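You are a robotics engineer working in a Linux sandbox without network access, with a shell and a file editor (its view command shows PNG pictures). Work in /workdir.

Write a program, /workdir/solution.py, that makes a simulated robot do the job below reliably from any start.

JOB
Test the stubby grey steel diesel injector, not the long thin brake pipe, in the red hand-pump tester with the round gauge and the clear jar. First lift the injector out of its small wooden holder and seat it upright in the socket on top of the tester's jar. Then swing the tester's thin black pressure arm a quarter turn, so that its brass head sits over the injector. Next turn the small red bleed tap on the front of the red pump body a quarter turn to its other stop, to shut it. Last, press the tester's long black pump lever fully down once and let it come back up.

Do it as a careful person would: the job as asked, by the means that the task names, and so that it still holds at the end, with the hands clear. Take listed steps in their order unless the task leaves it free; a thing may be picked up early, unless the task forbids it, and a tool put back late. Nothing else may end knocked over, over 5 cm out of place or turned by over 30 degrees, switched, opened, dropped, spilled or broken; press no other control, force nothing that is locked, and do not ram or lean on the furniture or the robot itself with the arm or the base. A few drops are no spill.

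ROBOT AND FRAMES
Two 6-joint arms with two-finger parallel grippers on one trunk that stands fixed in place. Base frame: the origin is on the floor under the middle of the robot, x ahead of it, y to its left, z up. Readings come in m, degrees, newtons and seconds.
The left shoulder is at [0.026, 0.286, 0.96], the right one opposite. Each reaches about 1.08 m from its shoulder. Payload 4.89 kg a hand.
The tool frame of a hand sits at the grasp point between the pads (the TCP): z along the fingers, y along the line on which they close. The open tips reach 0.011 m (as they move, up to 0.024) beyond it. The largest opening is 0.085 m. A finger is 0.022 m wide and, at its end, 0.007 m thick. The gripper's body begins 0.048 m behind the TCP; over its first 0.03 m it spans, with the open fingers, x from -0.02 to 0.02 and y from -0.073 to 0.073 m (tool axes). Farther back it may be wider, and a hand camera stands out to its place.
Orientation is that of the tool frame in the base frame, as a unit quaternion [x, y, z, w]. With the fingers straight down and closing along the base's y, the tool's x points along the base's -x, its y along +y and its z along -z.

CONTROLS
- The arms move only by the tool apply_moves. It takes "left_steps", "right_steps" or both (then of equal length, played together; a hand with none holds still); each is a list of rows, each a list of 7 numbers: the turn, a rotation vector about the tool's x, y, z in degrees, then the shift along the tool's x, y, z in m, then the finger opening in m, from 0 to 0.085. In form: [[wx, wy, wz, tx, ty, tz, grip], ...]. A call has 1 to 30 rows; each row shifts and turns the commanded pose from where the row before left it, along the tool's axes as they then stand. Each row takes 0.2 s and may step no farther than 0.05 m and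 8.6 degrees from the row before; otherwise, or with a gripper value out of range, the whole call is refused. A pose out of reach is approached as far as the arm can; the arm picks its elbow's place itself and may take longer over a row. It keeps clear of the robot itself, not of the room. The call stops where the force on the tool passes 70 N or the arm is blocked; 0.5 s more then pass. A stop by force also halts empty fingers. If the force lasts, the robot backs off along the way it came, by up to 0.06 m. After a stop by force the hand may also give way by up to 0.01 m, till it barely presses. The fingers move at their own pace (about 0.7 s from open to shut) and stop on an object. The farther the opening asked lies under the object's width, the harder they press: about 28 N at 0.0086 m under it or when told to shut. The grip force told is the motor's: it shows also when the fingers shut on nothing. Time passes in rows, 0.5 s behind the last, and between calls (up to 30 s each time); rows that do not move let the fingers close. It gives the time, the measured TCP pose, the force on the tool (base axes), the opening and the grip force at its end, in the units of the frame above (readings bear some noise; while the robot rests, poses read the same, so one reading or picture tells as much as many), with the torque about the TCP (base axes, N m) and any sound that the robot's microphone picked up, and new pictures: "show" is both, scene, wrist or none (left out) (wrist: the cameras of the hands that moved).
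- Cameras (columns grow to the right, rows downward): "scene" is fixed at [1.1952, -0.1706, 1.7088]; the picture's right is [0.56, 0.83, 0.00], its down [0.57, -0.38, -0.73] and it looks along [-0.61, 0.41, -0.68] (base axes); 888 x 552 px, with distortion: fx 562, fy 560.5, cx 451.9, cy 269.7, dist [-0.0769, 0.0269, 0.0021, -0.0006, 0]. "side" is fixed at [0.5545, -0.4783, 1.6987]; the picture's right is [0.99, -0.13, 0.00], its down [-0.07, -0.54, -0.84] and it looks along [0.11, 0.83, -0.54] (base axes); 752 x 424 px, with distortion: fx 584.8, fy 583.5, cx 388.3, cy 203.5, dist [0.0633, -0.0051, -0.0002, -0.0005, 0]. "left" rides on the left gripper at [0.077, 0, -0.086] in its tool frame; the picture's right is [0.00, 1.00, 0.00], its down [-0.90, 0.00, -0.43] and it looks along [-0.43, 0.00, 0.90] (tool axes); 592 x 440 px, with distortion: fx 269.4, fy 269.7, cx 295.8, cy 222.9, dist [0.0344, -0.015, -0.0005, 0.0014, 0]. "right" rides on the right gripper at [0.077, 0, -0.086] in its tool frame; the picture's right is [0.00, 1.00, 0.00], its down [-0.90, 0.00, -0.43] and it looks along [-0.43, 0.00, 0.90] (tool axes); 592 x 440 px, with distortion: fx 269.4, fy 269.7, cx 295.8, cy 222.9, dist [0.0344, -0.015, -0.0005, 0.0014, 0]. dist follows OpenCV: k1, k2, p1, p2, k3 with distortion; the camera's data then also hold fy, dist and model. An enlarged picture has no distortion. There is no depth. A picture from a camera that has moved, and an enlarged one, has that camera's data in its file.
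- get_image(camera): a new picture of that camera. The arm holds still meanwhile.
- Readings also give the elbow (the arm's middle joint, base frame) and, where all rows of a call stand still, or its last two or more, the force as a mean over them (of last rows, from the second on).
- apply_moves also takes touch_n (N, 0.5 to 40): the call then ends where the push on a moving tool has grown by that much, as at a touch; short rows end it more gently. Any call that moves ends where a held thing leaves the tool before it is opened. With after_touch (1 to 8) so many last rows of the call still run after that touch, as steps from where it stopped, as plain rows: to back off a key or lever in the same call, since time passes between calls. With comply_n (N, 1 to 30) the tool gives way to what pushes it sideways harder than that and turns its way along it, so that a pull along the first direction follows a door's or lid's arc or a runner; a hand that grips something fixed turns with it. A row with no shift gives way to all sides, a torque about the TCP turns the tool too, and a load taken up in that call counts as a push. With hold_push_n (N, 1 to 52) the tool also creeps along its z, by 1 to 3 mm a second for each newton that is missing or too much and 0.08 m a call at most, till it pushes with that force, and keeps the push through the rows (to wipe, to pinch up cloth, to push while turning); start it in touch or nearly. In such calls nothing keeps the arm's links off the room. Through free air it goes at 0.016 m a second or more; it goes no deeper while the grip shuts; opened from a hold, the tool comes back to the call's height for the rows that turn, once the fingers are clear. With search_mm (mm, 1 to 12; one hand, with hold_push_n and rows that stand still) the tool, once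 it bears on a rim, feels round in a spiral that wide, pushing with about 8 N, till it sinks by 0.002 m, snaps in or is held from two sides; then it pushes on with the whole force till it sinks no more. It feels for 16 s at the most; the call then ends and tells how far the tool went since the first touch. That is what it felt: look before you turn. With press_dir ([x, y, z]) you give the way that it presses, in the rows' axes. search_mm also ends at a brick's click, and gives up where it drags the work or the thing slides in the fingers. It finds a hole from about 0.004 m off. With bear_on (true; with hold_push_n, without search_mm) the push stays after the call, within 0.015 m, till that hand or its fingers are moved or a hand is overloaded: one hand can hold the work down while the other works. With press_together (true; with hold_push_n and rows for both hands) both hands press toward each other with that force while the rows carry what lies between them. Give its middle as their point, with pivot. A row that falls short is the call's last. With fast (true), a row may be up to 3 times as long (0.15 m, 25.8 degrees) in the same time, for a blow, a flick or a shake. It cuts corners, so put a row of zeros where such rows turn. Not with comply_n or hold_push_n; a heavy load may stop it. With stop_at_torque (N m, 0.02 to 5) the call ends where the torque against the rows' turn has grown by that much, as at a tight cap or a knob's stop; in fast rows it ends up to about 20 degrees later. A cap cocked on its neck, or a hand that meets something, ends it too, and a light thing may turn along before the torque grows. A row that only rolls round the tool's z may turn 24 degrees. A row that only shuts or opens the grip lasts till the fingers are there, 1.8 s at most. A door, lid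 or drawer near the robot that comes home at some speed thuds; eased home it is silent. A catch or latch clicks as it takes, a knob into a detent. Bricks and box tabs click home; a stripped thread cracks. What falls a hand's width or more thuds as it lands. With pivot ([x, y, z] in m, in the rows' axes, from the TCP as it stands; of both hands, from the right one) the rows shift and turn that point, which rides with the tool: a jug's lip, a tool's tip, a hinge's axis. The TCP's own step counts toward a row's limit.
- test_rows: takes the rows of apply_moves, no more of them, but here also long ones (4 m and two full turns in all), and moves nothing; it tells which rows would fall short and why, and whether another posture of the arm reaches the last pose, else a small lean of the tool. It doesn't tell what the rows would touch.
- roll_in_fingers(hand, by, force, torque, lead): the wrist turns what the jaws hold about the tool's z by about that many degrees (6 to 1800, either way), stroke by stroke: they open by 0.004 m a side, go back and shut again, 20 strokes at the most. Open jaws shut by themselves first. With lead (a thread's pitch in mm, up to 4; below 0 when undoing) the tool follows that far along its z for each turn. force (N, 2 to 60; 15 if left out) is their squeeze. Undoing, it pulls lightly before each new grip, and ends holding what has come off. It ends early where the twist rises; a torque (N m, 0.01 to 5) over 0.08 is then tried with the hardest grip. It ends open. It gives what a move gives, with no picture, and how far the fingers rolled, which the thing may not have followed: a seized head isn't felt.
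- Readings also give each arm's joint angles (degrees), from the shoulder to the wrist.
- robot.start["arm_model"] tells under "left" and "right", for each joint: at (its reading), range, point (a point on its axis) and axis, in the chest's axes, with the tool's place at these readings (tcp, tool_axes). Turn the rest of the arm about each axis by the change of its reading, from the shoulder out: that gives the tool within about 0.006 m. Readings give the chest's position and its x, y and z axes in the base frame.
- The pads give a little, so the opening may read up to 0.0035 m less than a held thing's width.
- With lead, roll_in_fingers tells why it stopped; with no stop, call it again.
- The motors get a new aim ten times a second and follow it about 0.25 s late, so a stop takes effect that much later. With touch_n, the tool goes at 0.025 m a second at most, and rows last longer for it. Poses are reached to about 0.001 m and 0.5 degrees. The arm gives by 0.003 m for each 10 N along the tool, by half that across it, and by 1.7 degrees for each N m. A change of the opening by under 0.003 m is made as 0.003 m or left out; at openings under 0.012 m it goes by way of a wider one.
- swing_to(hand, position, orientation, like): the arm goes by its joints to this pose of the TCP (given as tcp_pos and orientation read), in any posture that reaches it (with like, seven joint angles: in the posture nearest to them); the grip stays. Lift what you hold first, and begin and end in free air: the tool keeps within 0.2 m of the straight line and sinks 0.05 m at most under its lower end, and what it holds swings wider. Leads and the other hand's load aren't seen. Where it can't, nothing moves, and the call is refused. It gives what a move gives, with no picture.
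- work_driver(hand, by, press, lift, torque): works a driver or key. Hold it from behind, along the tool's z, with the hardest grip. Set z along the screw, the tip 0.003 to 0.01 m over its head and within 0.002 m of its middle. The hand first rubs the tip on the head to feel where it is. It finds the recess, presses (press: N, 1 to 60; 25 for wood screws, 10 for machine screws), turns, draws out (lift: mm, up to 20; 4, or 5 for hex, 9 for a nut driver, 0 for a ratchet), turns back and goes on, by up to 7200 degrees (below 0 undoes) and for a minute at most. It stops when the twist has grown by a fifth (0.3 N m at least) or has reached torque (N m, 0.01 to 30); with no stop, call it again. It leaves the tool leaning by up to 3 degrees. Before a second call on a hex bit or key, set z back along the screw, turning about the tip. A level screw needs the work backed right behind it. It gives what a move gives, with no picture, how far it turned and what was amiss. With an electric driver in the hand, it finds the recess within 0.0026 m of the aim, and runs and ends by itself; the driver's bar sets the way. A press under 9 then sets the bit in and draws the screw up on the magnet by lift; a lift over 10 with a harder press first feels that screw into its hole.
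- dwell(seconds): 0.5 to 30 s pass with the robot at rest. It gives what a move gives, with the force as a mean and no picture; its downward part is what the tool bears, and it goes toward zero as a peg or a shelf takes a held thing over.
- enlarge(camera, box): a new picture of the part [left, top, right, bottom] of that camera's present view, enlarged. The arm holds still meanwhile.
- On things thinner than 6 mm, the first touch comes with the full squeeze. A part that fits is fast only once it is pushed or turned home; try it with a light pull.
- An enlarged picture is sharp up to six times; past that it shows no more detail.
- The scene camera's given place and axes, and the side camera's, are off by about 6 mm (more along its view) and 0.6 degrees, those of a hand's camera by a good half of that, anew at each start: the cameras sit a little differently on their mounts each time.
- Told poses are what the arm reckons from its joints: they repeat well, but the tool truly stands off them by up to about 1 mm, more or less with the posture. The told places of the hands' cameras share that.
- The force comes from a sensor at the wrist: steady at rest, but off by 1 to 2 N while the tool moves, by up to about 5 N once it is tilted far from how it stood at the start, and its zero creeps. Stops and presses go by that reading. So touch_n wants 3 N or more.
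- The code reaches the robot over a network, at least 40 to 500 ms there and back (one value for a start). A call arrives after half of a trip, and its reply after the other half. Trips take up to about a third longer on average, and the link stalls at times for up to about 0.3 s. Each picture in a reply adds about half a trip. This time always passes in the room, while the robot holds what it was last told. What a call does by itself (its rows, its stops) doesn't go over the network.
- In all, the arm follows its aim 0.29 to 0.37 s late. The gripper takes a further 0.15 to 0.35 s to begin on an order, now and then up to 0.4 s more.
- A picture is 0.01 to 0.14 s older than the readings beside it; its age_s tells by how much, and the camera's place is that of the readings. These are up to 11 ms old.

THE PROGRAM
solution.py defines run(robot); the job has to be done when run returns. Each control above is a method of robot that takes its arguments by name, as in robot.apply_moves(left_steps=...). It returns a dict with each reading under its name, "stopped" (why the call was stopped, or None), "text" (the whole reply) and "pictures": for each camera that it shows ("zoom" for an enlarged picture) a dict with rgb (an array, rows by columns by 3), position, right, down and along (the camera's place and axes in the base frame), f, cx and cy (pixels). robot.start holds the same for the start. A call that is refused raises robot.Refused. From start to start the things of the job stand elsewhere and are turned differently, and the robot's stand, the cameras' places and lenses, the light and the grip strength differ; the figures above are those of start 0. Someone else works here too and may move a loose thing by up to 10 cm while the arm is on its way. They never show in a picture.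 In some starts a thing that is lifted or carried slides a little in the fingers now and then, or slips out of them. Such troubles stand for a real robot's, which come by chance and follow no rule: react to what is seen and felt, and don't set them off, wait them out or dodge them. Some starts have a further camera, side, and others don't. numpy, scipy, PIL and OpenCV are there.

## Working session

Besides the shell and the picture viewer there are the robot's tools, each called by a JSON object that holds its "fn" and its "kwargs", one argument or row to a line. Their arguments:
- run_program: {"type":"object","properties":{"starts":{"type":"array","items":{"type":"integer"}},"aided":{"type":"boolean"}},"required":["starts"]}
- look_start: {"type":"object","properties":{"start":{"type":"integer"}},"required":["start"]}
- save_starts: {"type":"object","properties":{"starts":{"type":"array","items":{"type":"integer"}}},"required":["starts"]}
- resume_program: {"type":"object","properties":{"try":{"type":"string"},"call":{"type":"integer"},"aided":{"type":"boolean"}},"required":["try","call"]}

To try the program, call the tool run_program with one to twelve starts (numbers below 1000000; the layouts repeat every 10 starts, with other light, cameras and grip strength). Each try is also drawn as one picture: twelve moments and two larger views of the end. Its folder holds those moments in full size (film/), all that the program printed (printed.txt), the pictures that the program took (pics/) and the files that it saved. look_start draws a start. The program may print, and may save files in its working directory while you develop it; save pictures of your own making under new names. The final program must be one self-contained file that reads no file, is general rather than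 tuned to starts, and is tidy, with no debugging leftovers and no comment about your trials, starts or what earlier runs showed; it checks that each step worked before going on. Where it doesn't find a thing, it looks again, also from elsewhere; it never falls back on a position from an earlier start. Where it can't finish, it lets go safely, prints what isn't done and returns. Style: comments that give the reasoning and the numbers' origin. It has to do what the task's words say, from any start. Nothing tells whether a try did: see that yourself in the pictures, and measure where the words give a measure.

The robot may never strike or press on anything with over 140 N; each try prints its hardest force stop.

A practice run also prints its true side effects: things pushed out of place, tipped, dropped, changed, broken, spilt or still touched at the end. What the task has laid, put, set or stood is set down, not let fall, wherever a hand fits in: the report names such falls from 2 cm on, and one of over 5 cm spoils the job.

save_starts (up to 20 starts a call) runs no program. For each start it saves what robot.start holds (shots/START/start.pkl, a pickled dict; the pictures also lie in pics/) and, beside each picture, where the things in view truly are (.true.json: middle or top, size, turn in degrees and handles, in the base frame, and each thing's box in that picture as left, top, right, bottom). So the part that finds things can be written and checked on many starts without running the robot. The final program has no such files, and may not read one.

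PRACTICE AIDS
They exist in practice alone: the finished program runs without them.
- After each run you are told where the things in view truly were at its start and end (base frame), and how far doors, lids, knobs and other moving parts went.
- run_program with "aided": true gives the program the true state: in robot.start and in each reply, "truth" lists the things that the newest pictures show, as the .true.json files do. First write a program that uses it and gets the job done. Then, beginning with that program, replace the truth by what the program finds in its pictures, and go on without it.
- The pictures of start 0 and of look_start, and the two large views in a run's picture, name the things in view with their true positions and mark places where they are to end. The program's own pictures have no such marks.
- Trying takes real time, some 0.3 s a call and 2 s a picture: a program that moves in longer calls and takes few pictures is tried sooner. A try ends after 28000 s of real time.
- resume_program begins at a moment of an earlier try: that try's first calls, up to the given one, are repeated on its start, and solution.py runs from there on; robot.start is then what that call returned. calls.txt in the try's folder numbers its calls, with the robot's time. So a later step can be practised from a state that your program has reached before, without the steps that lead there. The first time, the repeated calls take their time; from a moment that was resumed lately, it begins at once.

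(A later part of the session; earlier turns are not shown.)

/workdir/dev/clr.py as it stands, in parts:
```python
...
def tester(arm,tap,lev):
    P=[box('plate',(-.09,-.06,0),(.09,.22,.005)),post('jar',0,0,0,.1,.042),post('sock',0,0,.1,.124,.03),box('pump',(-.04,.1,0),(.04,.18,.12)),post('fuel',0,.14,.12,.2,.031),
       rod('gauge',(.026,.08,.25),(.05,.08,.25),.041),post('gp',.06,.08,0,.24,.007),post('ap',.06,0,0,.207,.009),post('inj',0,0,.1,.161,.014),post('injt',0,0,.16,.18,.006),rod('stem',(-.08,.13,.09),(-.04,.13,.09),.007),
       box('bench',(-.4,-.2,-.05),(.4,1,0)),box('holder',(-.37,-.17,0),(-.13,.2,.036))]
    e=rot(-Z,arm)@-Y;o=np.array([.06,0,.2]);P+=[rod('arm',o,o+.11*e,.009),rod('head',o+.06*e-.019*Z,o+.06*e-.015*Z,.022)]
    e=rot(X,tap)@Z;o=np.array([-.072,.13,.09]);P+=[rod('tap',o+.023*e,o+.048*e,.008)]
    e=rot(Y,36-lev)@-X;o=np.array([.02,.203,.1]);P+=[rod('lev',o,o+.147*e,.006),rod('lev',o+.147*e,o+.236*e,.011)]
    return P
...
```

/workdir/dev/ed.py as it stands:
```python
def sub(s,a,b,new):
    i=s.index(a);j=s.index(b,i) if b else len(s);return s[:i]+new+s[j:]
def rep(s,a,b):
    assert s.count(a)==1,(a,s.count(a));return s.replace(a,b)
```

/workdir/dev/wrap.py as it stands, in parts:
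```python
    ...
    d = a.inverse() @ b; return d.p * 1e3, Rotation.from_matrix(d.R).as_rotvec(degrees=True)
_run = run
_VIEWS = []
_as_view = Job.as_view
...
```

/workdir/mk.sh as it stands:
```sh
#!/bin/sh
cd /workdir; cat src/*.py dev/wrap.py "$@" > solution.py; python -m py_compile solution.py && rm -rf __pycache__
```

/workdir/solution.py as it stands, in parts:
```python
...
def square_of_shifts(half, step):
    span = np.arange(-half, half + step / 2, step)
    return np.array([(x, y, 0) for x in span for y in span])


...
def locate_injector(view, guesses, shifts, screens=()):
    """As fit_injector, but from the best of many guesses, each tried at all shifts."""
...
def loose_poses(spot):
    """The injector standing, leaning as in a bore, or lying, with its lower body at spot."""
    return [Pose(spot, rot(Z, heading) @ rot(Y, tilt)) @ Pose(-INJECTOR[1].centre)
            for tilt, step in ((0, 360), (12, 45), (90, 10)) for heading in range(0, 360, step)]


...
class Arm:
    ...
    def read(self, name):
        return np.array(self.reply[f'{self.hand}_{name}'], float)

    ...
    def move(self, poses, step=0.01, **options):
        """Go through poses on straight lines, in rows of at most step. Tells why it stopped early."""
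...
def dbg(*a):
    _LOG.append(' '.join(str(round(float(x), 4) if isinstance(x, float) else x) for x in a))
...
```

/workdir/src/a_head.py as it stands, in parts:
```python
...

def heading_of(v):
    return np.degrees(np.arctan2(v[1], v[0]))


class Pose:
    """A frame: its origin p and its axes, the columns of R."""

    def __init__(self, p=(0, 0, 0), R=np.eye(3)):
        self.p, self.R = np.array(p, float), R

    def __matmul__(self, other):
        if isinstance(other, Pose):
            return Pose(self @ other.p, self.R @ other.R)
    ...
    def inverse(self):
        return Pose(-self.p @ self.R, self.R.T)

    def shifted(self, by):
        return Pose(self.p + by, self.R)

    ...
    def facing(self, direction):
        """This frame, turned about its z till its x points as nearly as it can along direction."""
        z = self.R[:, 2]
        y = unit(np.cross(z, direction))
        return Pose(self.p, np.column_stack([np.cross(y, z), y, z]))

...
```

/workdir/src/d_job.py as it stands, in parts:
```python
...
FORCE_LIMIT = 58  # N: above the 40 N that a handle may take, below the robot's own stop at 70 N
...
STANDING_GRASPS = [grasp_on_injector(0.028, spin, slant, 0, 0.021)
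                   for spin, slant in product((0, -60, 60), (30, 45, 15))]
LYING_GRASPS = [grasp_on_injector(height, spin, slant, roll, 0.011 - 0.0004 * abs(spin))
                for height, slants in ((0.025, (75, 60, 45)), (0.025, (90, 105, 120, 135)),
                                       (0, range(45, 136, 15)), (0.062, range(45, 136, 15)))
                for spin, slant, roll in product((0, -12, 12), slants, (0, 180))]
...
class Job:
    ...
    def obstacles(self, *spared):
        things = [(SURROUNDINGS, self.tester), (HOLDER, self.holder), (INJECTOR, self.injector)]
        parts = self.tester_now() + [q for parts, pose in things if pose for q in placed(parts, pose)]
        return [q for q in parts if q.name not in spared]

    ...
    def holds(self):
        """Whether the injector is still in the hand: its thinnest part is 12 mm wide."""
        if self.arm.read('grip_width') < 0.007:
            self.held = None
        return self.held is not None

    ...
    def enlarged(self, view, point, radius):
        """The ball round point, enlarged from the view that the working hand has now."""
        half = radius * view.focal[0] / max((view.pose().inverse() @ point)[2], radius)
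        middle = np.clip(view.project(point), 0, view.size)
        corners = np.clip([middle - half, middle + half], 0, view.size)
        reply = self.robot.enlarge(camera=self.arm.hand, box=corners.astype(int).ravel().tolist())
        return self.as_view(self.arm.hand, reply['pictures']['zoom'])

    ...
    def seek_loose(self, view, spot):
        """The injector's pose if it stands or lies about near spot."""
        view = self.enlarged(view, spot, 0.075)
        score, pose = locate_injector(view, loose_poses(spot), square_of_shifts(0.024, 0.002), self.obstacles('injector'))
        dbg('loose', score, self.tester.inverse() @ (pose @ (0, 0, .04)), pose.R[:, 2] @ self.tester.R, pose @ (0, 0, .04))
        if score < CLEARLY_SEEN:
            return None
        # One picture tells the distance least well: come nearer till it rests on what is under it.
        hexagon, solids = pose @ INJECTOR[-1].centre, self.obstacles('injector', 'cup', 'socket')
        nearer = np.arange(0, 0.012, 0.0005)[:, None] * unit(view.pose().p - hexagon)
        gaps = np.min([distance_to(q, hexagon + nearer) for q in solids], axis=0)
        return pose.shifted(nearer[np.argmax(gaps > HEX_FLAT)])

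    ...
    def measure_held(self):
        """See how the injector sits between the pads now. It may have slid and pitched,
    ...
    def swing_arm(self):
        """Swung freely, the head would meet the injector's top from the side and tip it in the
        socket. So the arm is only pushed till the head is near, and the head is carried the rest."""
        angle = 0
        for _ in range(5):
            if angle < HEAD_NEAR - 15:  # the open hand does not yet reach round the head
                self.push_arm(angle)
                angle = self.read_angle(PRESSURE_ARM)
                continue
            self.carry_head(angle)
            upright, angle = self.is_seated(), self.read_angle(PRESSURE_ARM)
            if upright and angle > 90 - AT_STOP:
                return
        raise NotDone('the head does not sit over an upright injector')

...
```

```bash
cd /workdir && python - <<'E'
exec(open('dev/ed.py').read())
s=open('src/d_job.py').read()
s=rep(s,"# the open hand does not yet reach round the head","# too far round for the hand to come at the head from the front")
s=rep(s,"""        view = self.enlarged(view, spot, 0.075)
        score, pose = locate_injector(view, loose_poses(spot), square_of_shifts(0.024, 0.002), self.obstacles('injector'))
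""","""        view, shifts = self.enlarged(view, spot, 0.075), square_of_shifts(0.024, 0.002)
        score, pose = locate_injector(view, loose_poses(spot), shifts, self.obstacles('injector'))
""")
open('src/d_job.py','w').write(s)
E
cat > mkfinal.sh <<'E'
#!/bin/sh
cd /workdir; cat src/*.py | grep -v '^ *dbg(' > solution.py; python -m py_compile solution.py && rm -rf __pycache__
E
chmod +x mkfinal.sh; ./mkfinal.sh; grep -n 'dbg\|open(\|pickle\|truth' solution.py; awk 'length>118{print FILENAME": "FNR": "length}' solution.py; python - <<'E'
import ast,re,collections
s=open('/workdir/solution.py').read();t=ast.parse(s)
names=set()
for n in ast.walk(t):
    if isinstance(n,(ast.FunctionDef,ast.ClassDef)): names.add(n.name)
    if isinstance(n,ast.Name) and isinstance(n.ctx,ast.Store): names.add(n.id)
    if isinstance(n,ast.Attribute) and isinstance(n.ctx,ast.Store): names.add(n.attr)
print([n for n in names if len(re.findall(r'\b'+n+r'\b',s))<2])
print([m.start() for m in re.finditer(r'\n{4,}',s)], [l for l in s.splitlines() if l!=l.rstrip()])
E
python -m pyflakes solution.py 2>&1 | head; grep -n -B3 '^# ---' solution.py | cut -c1-100; sed -n '/^class Job/,$p' solution.py
```

```text
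solution.py: 1241: 120
['__matmul__', 'heading_of']
[] []
python3.13: No module named pyflakes
26-    """A step could not be carried out or confirmed."""
27-
28-
29:# ------------------------------------------------------------------ geometry
--
154-    return np.vstack(points), np.vstack(tangents)
155-
156-
157:# ---------------------------------------------------------------- the things
--
244-                box('left side', (-0.35, 0.36, 0), (0.5, 1, 0.45)),
245-                box('right side', (-0.15, -1, 0), (0.5, -0.33, 0.22))]
246-
247:# --------------------------------------------------------------- the gripper
--
291-    return rot(Z, heading) @ rot(Y, -tilt) @ np.diag([-1.0, 1, -1]) @ rot(Z, roll)
292-
293-
294:# -------------------------------------------------------------------- seeing
--
698-            for tilt, step in ((0, 360), (12, 45), (90, 10)) for heading in range(0, 360, step)]
699-
700-
701:# -------------------------------------------------------------------- moving
--
812-        return stopped
813-
814-
815:# ------------------------------------------------------------------- the job
class Job:
    """The steps of the test, and what is known of the things so far.

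    The injector's pose is kept as injector (base frame) while it rests and as held
    (tool frame) while it is in the hand; both are None when it has to be looked for.
    """

    def __init__(self, robot):
        self.robot = robot
        self.arms = {hand: Arm(robot, hand) for hand in ('left', 'right')}
        self.mounts = {name: Mount(name in self.arms) for name in {*robot.start['pictures'], *self.arms}}
        self.arm = self.tester = self.holder = self.injector = self.held = None
        self.angles = {PRESSURE_ARM.name: 0, TAP.name: 0, LEVER.name: 0}

    # Getting about

    def tester_now(self):
        return placed(tester_parts(*self.angles.values()), self.tester)

    def obstacles(self, *spared):
        things = [(SURROUNDINGS, self.tester), (HOLDER, self.holder), (INJECTOR, self.injector)]
        parts = self.tester_now() + [q for parts, pose in things if pose for q in placed(parts, pose)]
        return [q for q in parts if q.name not in spared]

    def room_for(self, poses, opening):
        """The least gap that the arm has at these poses to all but the injector and its seats."""
        postures = []
        for pose in poses:
            postures.append(self.arm.joints_for(pose))
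            if postures[-1] is None:
                return -np.inf
        return self.arm.clearance(postures, self.obstacles('injector', 'socket'), opening)

    def holds(self):
        """Whether the injector is still in the hand: its thinnest part is 12 mm wide."""
        if self.arm.read('grip_width') < 0.007:
            self.held = None
        return self.held is not None

    def travel(self, goal):
        """Go to goal through free air; more slowly with the injector, and no farther if that falls."""
        load = [string_of_balls(*self.held @ [0.012 * Z, 0.07 * Z], HEX_RADIUS)] if self.holds() else []
        stopped = self.arm.travel(goal, self.obstacles(), load, 0.02 if load else 0.035)
        if stopped and 'left the tool' not in stopped:
            raise NotDone('the hand met something on its way')
        if stopped and self.holds():  # it slipped, but the fingers caught it again
            self.measure_held()
            self.travel(goal)

    # Looking

    def as_view(self, camera, picture):
        arm = self.arms.get(camera)
        if arm:
            return View(picture, self.mounts[camera], arm.pose(), arm.read('grip_width'))
        return View(picture, self.mounts[camera])

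    def look(self, camera=None):
        camera = camera or self.arm.hand
        if camera in self.arms:  # a picture is older than its readings, so the hand must be at rest
            self.arms[camera].reply = self.robot.dwell(seconds=0.5)
        return self.as_view(camera, self.robot.get_image(camera=camera)['pictures'][camera])

    def look_from(self, lookout):
        self.travel(self.tester @ lookout)
        self.arm.grip(OPEN)
        return self.look()

    def enlarged(self, view, point, radius):
        """The ball round point, enlarged from the view that the working hand has now."""
        half = radius * view.focal[0] / max((view.pose().inverse() @ point)[2], radius)
        middle = np.clip(view.project(point), 0, view.size)
        corners = np.clip([middle - half, middle + half], 0, view.size)
        reply = self.robot.enlarge(camera=self.arm.hand, box=corners.astype(int).ravel().tolist())
        return self.as_view(self.arm.hand, reply['pictures']['zoom'])

    def first_views(self):
        """Views in which to seek the tester: the fixed cameras', then the hands', turned about."""
        fixed = sorted(set(self.mounts) - set(self.arms))
        yield from (self.as_view(name, self.robot.start['pictures'][name]) for name in fixed)
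        yield from map(self.look, fixed)
        for heading, arm in product((0, 35, -35), self.arms.values()):
            home = arm.pose()
            arm.move([Pose(home.p + (0.1, 0, 0.08), tool_axes(heading, 50))], 0.03)
            view = self.look(arm.hand)
            arm.move([home], 0.03)
            yield view

    def choose_arm(self):
        """The arm that reaches the far poses and faces the tester's front most squarely."""
        far = [self.tester @ pose for pose in (OVERVIEW, CLOSE_VIEW, PUSH_ARM(0, 0.01), PUSH_LEVER(0, 0.01))]
        able = [arm for arm in self.arms.values() if all(arm.joints_for(pose) is not None for pose in far)]
        if not able:
            raise NotDone('neither arm reaches the tester')
        return min(able, key=lambda arm: angle_between(
            self.tester.p - arm.chest @ arm.model['point'][0], self.tester.R[:, 0]))

    def survey(self):
        """Find the tester from afar, then measure it, and the hand's camera with it, from close by."""
        for view in self.first_views():
            guess = find_tester(view)
            if guess:
                self.tester = fit_pose(tester_parts(), guess, on_bench(0.02, 0.0001, 5), [view], 0.012)
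                if support([view], self.tester_now()) > ROUGHLY_SEEN:
                    break
        else:
            raise NotDone('the tester is not in sight')
        self.arm = self.choose_arm()
        for _ in range(2):
            views = [self.look_from(OVERVIEW), self.look_from(CLOSE_VIEW)]
            align_on_pads(views)
            shifts = square_of_shifts(0.04, 0.004)
            scores = likeness(views, self.tester_now(), self.tester.p[2], shifts, 1500)
            self.tester = fit_pose(tester_parts(), self.tester.shifted(shifts[scores.argmax()]),
                                   on_bench(0.01, 0.005, 2), views, 0.008, calibrate=True)
            if support(views, self.tester_now()) > ROUGHLY_SEEN:
                return
        raise NotDone('the tester does not look from close by as it should')

    def seek_in_holder(self, view):
        """The injector's pose if it stands in either cup of its holder."""
        guess = find_holder(view, self.tester)
        view, found = self.enlarged(view, guess @ (0, -CUP_SPACING / 2, 0.02), 0.08), []
        for pose in (guess, guess @ Pose((0, -CUP_SPACING, 0), rot(Z, 180))):
            pose = fit_pose(HOLDER + INJECTOR, pose, on_bench(0.01, 0.0003, 10), [view], 0.006)
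            found.append((support([view], placed(INJECTOR, pose), placed(HOLDER, pose)), pose))
        score, pose = max(found, key=lambda entry: entry[0])
        if support([view], placed(HOLDER, pose), placed(INJECTOR, pose)) < ROUGHLY_SEEN:
            return None
        self.holder = pose
        return pose if score > CLEARLY_SEEN else None

    def seek_loose(self, view, spot):
        """The injector's pose if it stands or lies about near spot."""
        view, shifts = self.enlarged(view, spot, 0.075), square_of_shifts(0.024, 0.002)
        score, pose = locate_injector(view, loose_poses(spot), shifts, self.obstacles('injector'))
        if score < CLEARLY_SEEN:
            return None
        # One picture tells the distance least well: come nearer till it rests on what is under it.
        hexagon, solids = pose @ INJECTOR[-1].centre, self.obstacles('injector', 'cup', 'socket')
        nearer = np.arange(0, 0.012, 0.0005)[:, None] * unit(view.pose().p - hexagon)
        gaps = np.min([distance_to(q, hexagon + nearer) for q in solids], axis=0)
        return pose.shifted(nearer[np.argmax(gaps > HEX_FLAT)])

    def find_injector(self):
        """Look for the injector in its holder, on the bench and at the socket, from one place after another."""
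        socket = self.tester @ (SOCKET_RIM * Z)
        for lookout in LOOKOUTS * 2:
            if self.room_for([self.tester @ lookout], OPEN) > 0.005:
                view = self.look_from(lookout)
                loose = (self.seek_loose(view, spot) for spot in [*loose_spots(view, self.tester), socket])
                self.injector = self.seek_in_holder(view) or next(filter(None, loose), None)
                if self.injector:
                    return
        raise NotDone('the injector is not in sight')

    def still_there(self, within):
        """Measure the resting injector anew from where the hand is; someone may have moved it."""
        view = self.look()
        if self.injector is self.holder:
            pose = fit_pose(HOLDER + INJECTOR, self.holder, on_bench(0.005, 0.0003, 5), [view], 0.004)
            if support([view], placed(INJECTOR, pose), placed(HOLDER, pose)) < ROUGHLY_SEEN:
                return False
            self.holder = pose
        else:
            pose = self.seek_loose(view, self.injector @ INJECTOR[1].centre)
        ends = [0 * Z, INJECTOR_LENGTH * Z]
        if not pose or np.linalg.norm(pose @ ends - self.injector @ ends, axis=1).max() > within:
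            return False
        self.injector = pose
        return True

    def measure_held(self):
        """See how the injector sits between the pads now. It may have slid and pitched,
        and it sits off their middle if the stub on its side has come under a pad."""
        view = self.look()
        if self.holds():
            hexagon = Pose(INJECTOR[-1].centre)
            middle = view.tool @ self.held @ hexagon
            guesses = [middle @ Pose(aside * Y, rot(Y, pitch)) @ hexagon.inverse()
                       for aside, pitch in product((0, -0.0025, 0.0025), range(-30, 31, 5))]
            shifts = square_of_shifts(0.024, 0.0012)[:, [0, 2, 1]] @ middle.R.T
            score, pose = locate_injector(self.enlarged(view, middle.p, 0.06), guesses, shifts, self.obstacles())
            if score > CLEARLY_SEEN:
                self.held = view.tool.inverse() @ pose

    def is_seated(self):
        """Whether the injector is seen upright on the socket's floor."""
        seat = self.tester @ Pose(SOCKET_FLOOR * Z)
        for lookout in (None, CLOSE_VIEW):
            view = self.enlarged(self.look_from(lookout) if lookout else self.look(), seat @ (0.05 * Z), 0.05)
            score, pose = fit_injector(view, seat, (0.001, 0.001, 0.001, 5, 5, 0.001), self.tester_now())
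            if score > CLEARLY_SEEN and angle_between(pose.R[:, 2], Z) < 7 and pose.p[2] < seat.p[2] + 0.004:
                self.injector = seat
                return True
        return False

    def fit_control(self, control, lookout):
        """The support and the angle of the control's sleeve, as the hand's camera sees it from lookout."""
        middle = control.point(control.travel / 2, control.grip[1] / 2)
        view = self.enlarged(self.look_from(lookout), self.tester @ middle, 0.9 * control.grip[1])
        others = [q for q in self.tester_now() if q.name not in (control.name, 'head')]

        def sleeve(values):  # its angle, and a slight shift for what the survey is off
            return placed(control.parts(values[0], 0.005, BLACK)[1:], self.tester.shifted(values[1:]))

        # A fit reaches 5 mm, which at the handle's end is about a thirtieth of its travel.
        fits = [fit(sleeve, [start, 0, 0, 0], [5, 1e-4, 1e-4, 1e-4], [view], 0.005, others)
                for start in np.linspace(0, control.travel, 31)]
        return max((support([view], sleeve(values), others), values[0]) for values in fits)

    def read_angle(self, control, lookouts=(CLOSE_VIEW, OVERVIEW)):
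        """The control's angle from the first lookout that shows it clearly, or else from the best."""
        best = 0, 0
        for lookout in lookouts:
            if best[0] < CLEARLY_SEEN:
                best = max(best, self.fit_control(control, lookout))
        self.angles[control.name] = np.clip(best[1], 0, control.travel)
        return self.angles[control.name]

    # The injector

    def pick_up(self):
        """Grasp the injector and lift it. Tells whether it is in the hand."""
        arm, standing = self.arm, self.injector.R[2, 2] > 0.8
        grasps, opening, across = (STANDING_GRASPS, 0.06, self.tester.R @ X) if standing else (LYING_GRASPS, 0.04, -Z)

        def way_out(grasp):
            pose = self.injector.facing(across) @ grasp
            return [pose.shifted(by * Z) if standing else pose.backed(by) for by in (0, 0.046, 0.065)]

        def feasible(grasp):
            way = way_out(grasp)
            return self.room_for(way, opening) > 0.002 and arm.plan(way[-1], self.obstacles()) is not None

        arm.grip(opening)
        grasp = next(filter(feasible, grasps), None)
        if not grasp:
            raise NotDone('the hand cannot get at the injector')
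        self.travel(way_out(grasp)[-1])
        if not self.still_there(0.02):
            return False
        at, lifted, off = way_out(grasp)
        if arm.move([off, at], touch_n=5) or not self.still_there(0.005):
            arm.move([off])
            return False
        arm.grip(0)
        self.held, self.injector = (arm.pose().inverse() @ self.injector).facing(Z), None
        arm.move([lifted])
        self.measure_held()
        return self.holds()

    def set_down(self, places):
        """Lower the injector to the first of these poses that the arm has room for.

        The fingers open only once it is felt to stand at that depth. Tells whether they did."""
        arm = self.arm

        def tool_at(place, height):
            return place.shifted(height * Z) @ self.held.inverse()

        def choose():
            return next((place for place in places if self.room_for(
                [tool_at(place, 0.05), tool_at(place, 0), tool_at(place, 0.02).backed(0.06)], 0.05) > 0.001), None)

        def short_of(place):
            return self.holds() and arm.pose().p[2] > tool_at(place, 0.005).p[2]

        for _ in range(4):
            place = self.holds() and choose()
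            if place:
                self.travel(tool_at(place, 0.05))
                self.measure_held()
            place = self.holds() and choose()
            if not place:
                break
            above, over_rim, beyond_floor = (tool_at(place, height) for height in (0.05, 0.03, -0.006))
            touched = arm.move([above, over_rim], touch_n=6) or arm.move([beyond_floor], 0.003, touch_n=6)
            if short_of(place):  # it stands on the rim: feel round for the bore
                arm.move([arm.aim], hold_push_n=8, search_mm=5, press_dir=(-Z @ arm.aim.R).tolist())
                arm.aim = arm.pose()
                self.measure_held()
            if touched and self.holds() and not short_of(place):
                arm.grip(0.05)
                self.held, self.injector = None, place
                arm.move([arm.aim.backed(0.06).shifted(0.02 * Z)], 0.02)
                return True
            arm.move([above])
        return False

    def set_aside(self):
        """Stand the injector back in its holder, or else lay it on the open bench, top end to the front."""
        if self.holder and self.set_down(upright_at(self.holder.p, self.tester)):
            return True
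        spots = self.tester @ [(-0.2, y, HEX_FLAT) for y in (-0.08, 0.02, 0.12)]
        gaps = np.min([distance_to(q, spots) for q in self.obstacles('bench')], axis=0)
        return self.set_down([Pose(spots[gaps.argmax()], self.tester.R @ rot(Z, heading) @ rot(Y, 90))
                              @ Pose(-INJECTOR[-1].centre) for heading in (180, 150, 210, 120, 240)])

    def take_to_socket(self):
        """Seat the held injector, or set it aside for a better grasp. Tells whether it is seated."""
        # It crosses the bench low, and rises only before the jar, far from the bench's edges.
        low = self.tester @ Pose((-0.11, -0.03, 0.058)) @ self.held.inverse()
        if self.room_for([low], 2 * HEX_RADIUS) > 0.01:
            self.travel(low)
        if self.set_down(upright_at(self.tester @ (SOCKET_FLOOR * Z), self.tester)):
            return self.is_seated()
        if not self.set_aside() and self.holds():
            raise NotDone('there is no place within reach for the injector')
        return False

    def seat_injector(self):
        self.survey()
        for _ in range(8):
            self.find_injector()
            if self.pick_up() and self.take_to_socket():
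                return
        raise NotDone('the injector does not go into the socket')

    # The controls

    def follow(self, poses, step=0.01, **options):
        """Move through poses given in the tester's frame."""
        if self.arm.move([self.tester @ pose for pose in poses], step, **options):
            raise NotDone('the hand met more resistance than it should')

    def reach_in(self, pose, opening):
        """Bring the fingers to pose along their own length."""
        self.arm.grip(opening)
        self.travel(self.tester @ pose.backed(0.05))
        self.follow([pose], touch_n=20)

    def drive(self, poses, hinge=np.zeros(3)):
        """Follow poses against a handle's resistance.

        The arm yields some 0.4 mm for each newton. So that a stiff handle does not turn
        the fingers aside, the aim leads by what the arm last yielded; but not along the
        hinge, where that would only build up friction.
        """
        for first in range(0, len(poses), 3):
            if np.linalg.norm(self.arm.read('ft_force')) > FORCE_LIMIT:
                raise NotDone('a handle does not give way')
            yielded = (self.arm.aim.p - self.arm.pose().p) @ self.tester.R * (1 - abs(hinge))
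            self.follow([pose.shifted(yielded) for pose in poses[first:first + 3]], 0.006)

    def press_home(self, control, end):
        """Ease a handle against its stop, near the pose end: there 3 mm more aim gain under 1 mm."""
        arm, onward = self.arm, self.tester.R @ control.onward(control.travel)
        for _ in range(10):
            before = arm.pose().p
            if np.linalg.norm(arm.read('ft_force')) > FORCE_LIMIT or arm.move([arm.aim.shifted(0.003 * onward)], 0.001):
                break
            if (arm.pose().p - before) @ onward < 0.001 and (self.tester @ end.p - arm.pose().p) @ onward < 0.005:
                return True
        return False

    def push_arm(self, angle):
        self.reach_in(PUSH_ARM(angle, 0.01), 0)
        self.drive([PUSH_ARM(a) for a in np.linspace(angle, HEAD_NEAR, 15)], PRESSURE_ARM.axis)
        free = PUSH_ARM(HEAD_NEAR, 0.008)
        self.follow([free, free.backed(0.045).shifted(0.01 * Z)])
        self.angles[PRESSURE_ARM.name] = HEAD_NEAR

    def carry_head(self, angle):
        self.reach_in(carrying_head(angle, -0.004, 0.002), OPEN)
        self.drive([carrying_head(angle, min(0.002 * row, HEAD_LIFT), 0.002) for row in range(1, 10)])
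        self.drive([carrying_head(a, HEAD_LIFT) for a in np.linspace(angle, 90, 15)])
        self.press_home(PRESSURE_ARM, carrying_head(90, HEAD_LIFT))
        free = carrying_head(90, -0.003, 0.002)
        self.follow([carrying_head(90, HEAD_LIFT, 0.002), free], 0.003)
        self.follow([free.backed(0.06)])
        self.angles[PRESSURE_ARM.name] = 90

    def swing_arm(self):
        """Swung freely, the head would meet the injector's top from the side and tip it in the
        socket. So the arm is only pushed till the head is near, and the head is carried the rest."""
        angle = 0
        for _ in range(5):
            if angle < HEAD_NEAR - 15:  # too far round for the hand to come at the head from the front
                self.push_arm(angle)
                angle = self.read_angle(PRESSURE_ARM)
                continue
            self.carry_head(angle)
            upright, angle = self.is_seated(), self.read_angle(PRESSURE_ARM)
            if upright and angle > 90 - AT_STOP:
                return
        raise NotDone('the head does not sit over an upright injector')

    def shut_tap(self):
        angle = 0
        for _ in range(3):
            self.reach_in(PUSH_TAP(angle, 0.008), 0)
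            self.drive([PUSH_TAP(a) for a in np.linspace(angle, 90, 15)], TAP.axis)
            self.press_home(TAP, PUSH_TAP(90))
            self.follow([PUSH_TAP(90, 0.006), PUSH_TAP(90, 0.006).backed(0.05)])
            self.angles[TAP.name] = 90
            angle = self.read_angle(TAP)
            if angle > 90 - AT_STOP:
                return
        raise NotDone('the tap does not stay at its stop')

    def pump(self):
        """One stroke only. The fingers go back up with the lever, so that it does not fly."""
        self.reach_in(PUSH_LEVER(0, 0.008), 0)
        stroke = [PUSH_LEVER(angle) for angle in np.linspace(0, LEVER.travel - 3, 18)]
        self.drive(stroke, LEVER.axis)
        bottomed = self.press_home(LEVER, PUSH_LEVER(LEVER.travel))
        self.follow([*stroke[::-1], PUSH_LEVER(0, 0.008), PUSH_LEVER(0, 0.008).backed(0.05)])
        if not bottomed:
            raise NotDone('the lever did not go fully down')
        if self.read_angle(LEVER, (OVERVIEW, CLOSE_VIEW)) > AT_STOP:
            raise NotDone('the lever did not come back up')

    def withdraw(self):
        """After a failure: set down what the hand holds, and bring it clear."""
        arm = self.arm
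        if self.holds() and not self.set_aside():
            arm.move([arm.aim.shifted((self.tester.p[2] - arm.aim.p[2]) * Z)], touch_n=5)
            arm.grip(0.05)
        arm.move([arm.pose().backed(0.05)], touch_n=20)
        self.travel(self.tester @ OVERVIEW)


def run(robot):
    job = Job(robot)
    steps = [('seating the injector', job.seat_injector), ('swinging the pressure arm over it', job.swing_arm),
             ('shutting the bleed tap', job.shut_tap), ('the pump stroke', job.pump)]
    try:
        while steps:
            steps[0][1]()
            steps.pop(0)
        print('Done: injector seated, pressure arm over it, bleed tap shut, one pump stroke made.')
    except (NotDone, robot.Refused) as reason:
        print(f'Not done: {", ".join(name for name, _ in steps)} ({reason}).')
        try:
            if job.arm:
                job.withdraw()
        except (NotDone, robot.Refused) as hindrance:
            print(f'The hand could not be brought clear ({hindrance}).')
```

```bash
cd /workdir && python - <<'E'
exec(open('dev/ed.py').read())
s=open('src/d_job.py').read()
s=rep(s,"""        self.held, self.injector = (arm.pose().inverse() @ self.injector).facing(Z), None
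        arm.move([lifted])
        self.measure_held()
        return self.holds()
""","""        rest, self.injector = self.injector, None
        self.held = (arm.pose().inverse() @ rest).facing(Z)
        arm.move([lifted])
        self.measure_held()
        if self.holds():  # make up for what it slid on the way, so that its foot clears the rim
            risen = (arm.aim @ self.held).p[2] - rest.p[2]
            arm.move([arm.aim.shifted(max(0, 0.04 - risen) * Z)])
        return self.holds()
""")
s=rep(s,"""        arm, standing = self.arm, self.injector.R[2, 2] > 0.8
        grasps, opening, across = (STANDING_GRASPS, 0.06, self.tester.R @ X) if standing else (LYING_GRASPS, 0.04, -Z)

        def way_out(grasp):
""","""        arm, standing = self.arm, self.injector.R[2, 2] > 0.8
        grasps, opening = (STANDING_GRASPS, 0.06) if standing else (LYING_GRASPS, 0.04)
        across = self.tester.R @ X if standing else -Z

        def way_out(grasp):  # at the grasp, with the foot out of the cup, and with the tips clear of the top
""")
s=rep(s,"""            before = arm.pose().p
            if np.linalg.norm(arm.read('ft_force')) > FORCE_LIMIT or arm.move([arm.aim.shifted(0.003 * onward)], 0.001):
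""","""            before, force = arm.pose().p, np.linalg.norm(arm.read('ft_force'))
            if force > FORCE_LIMIT or arm.move([arm.aim.shifted(0.003 * onward)], 0.001):
""")
s=rep(s,"""        The fingers open only once it is felt to stand at that depth. Tells whether they did.\"\"\"
""","""        It is measured again 50 mm over the place, which leaves 26 mm over a rim for what it
        may have slid. The fingers open only once it is felt to stand. Tells whether they did.
        \"\"\"
""")
s=rep(s,"all but the injector and its seats.","all but the injector and the socket.")
open('src/d_job.py','w').write(s)
s=open('src/a_head.py').read()
s=sub(s,'def heading_of','class Pose','')
open('src/a_head.py','w').write(s)
s=open('dev/wrap.py').read()
s=rep(s,"_run = run\n","def heading_of(v): return np.degrees(np.arctan2(v[1], v[0]))\n_run = run\n")
open('dev/wrap.py','w').write(s)
E
./mkfinal.sh; awk 'length>116{print FILENAME": "FNR": "length}' solution.py; md5sum solution.py
```

```text
2a9f7da6c407bfbc85aa6a79fa8b76f9  solution.py
```

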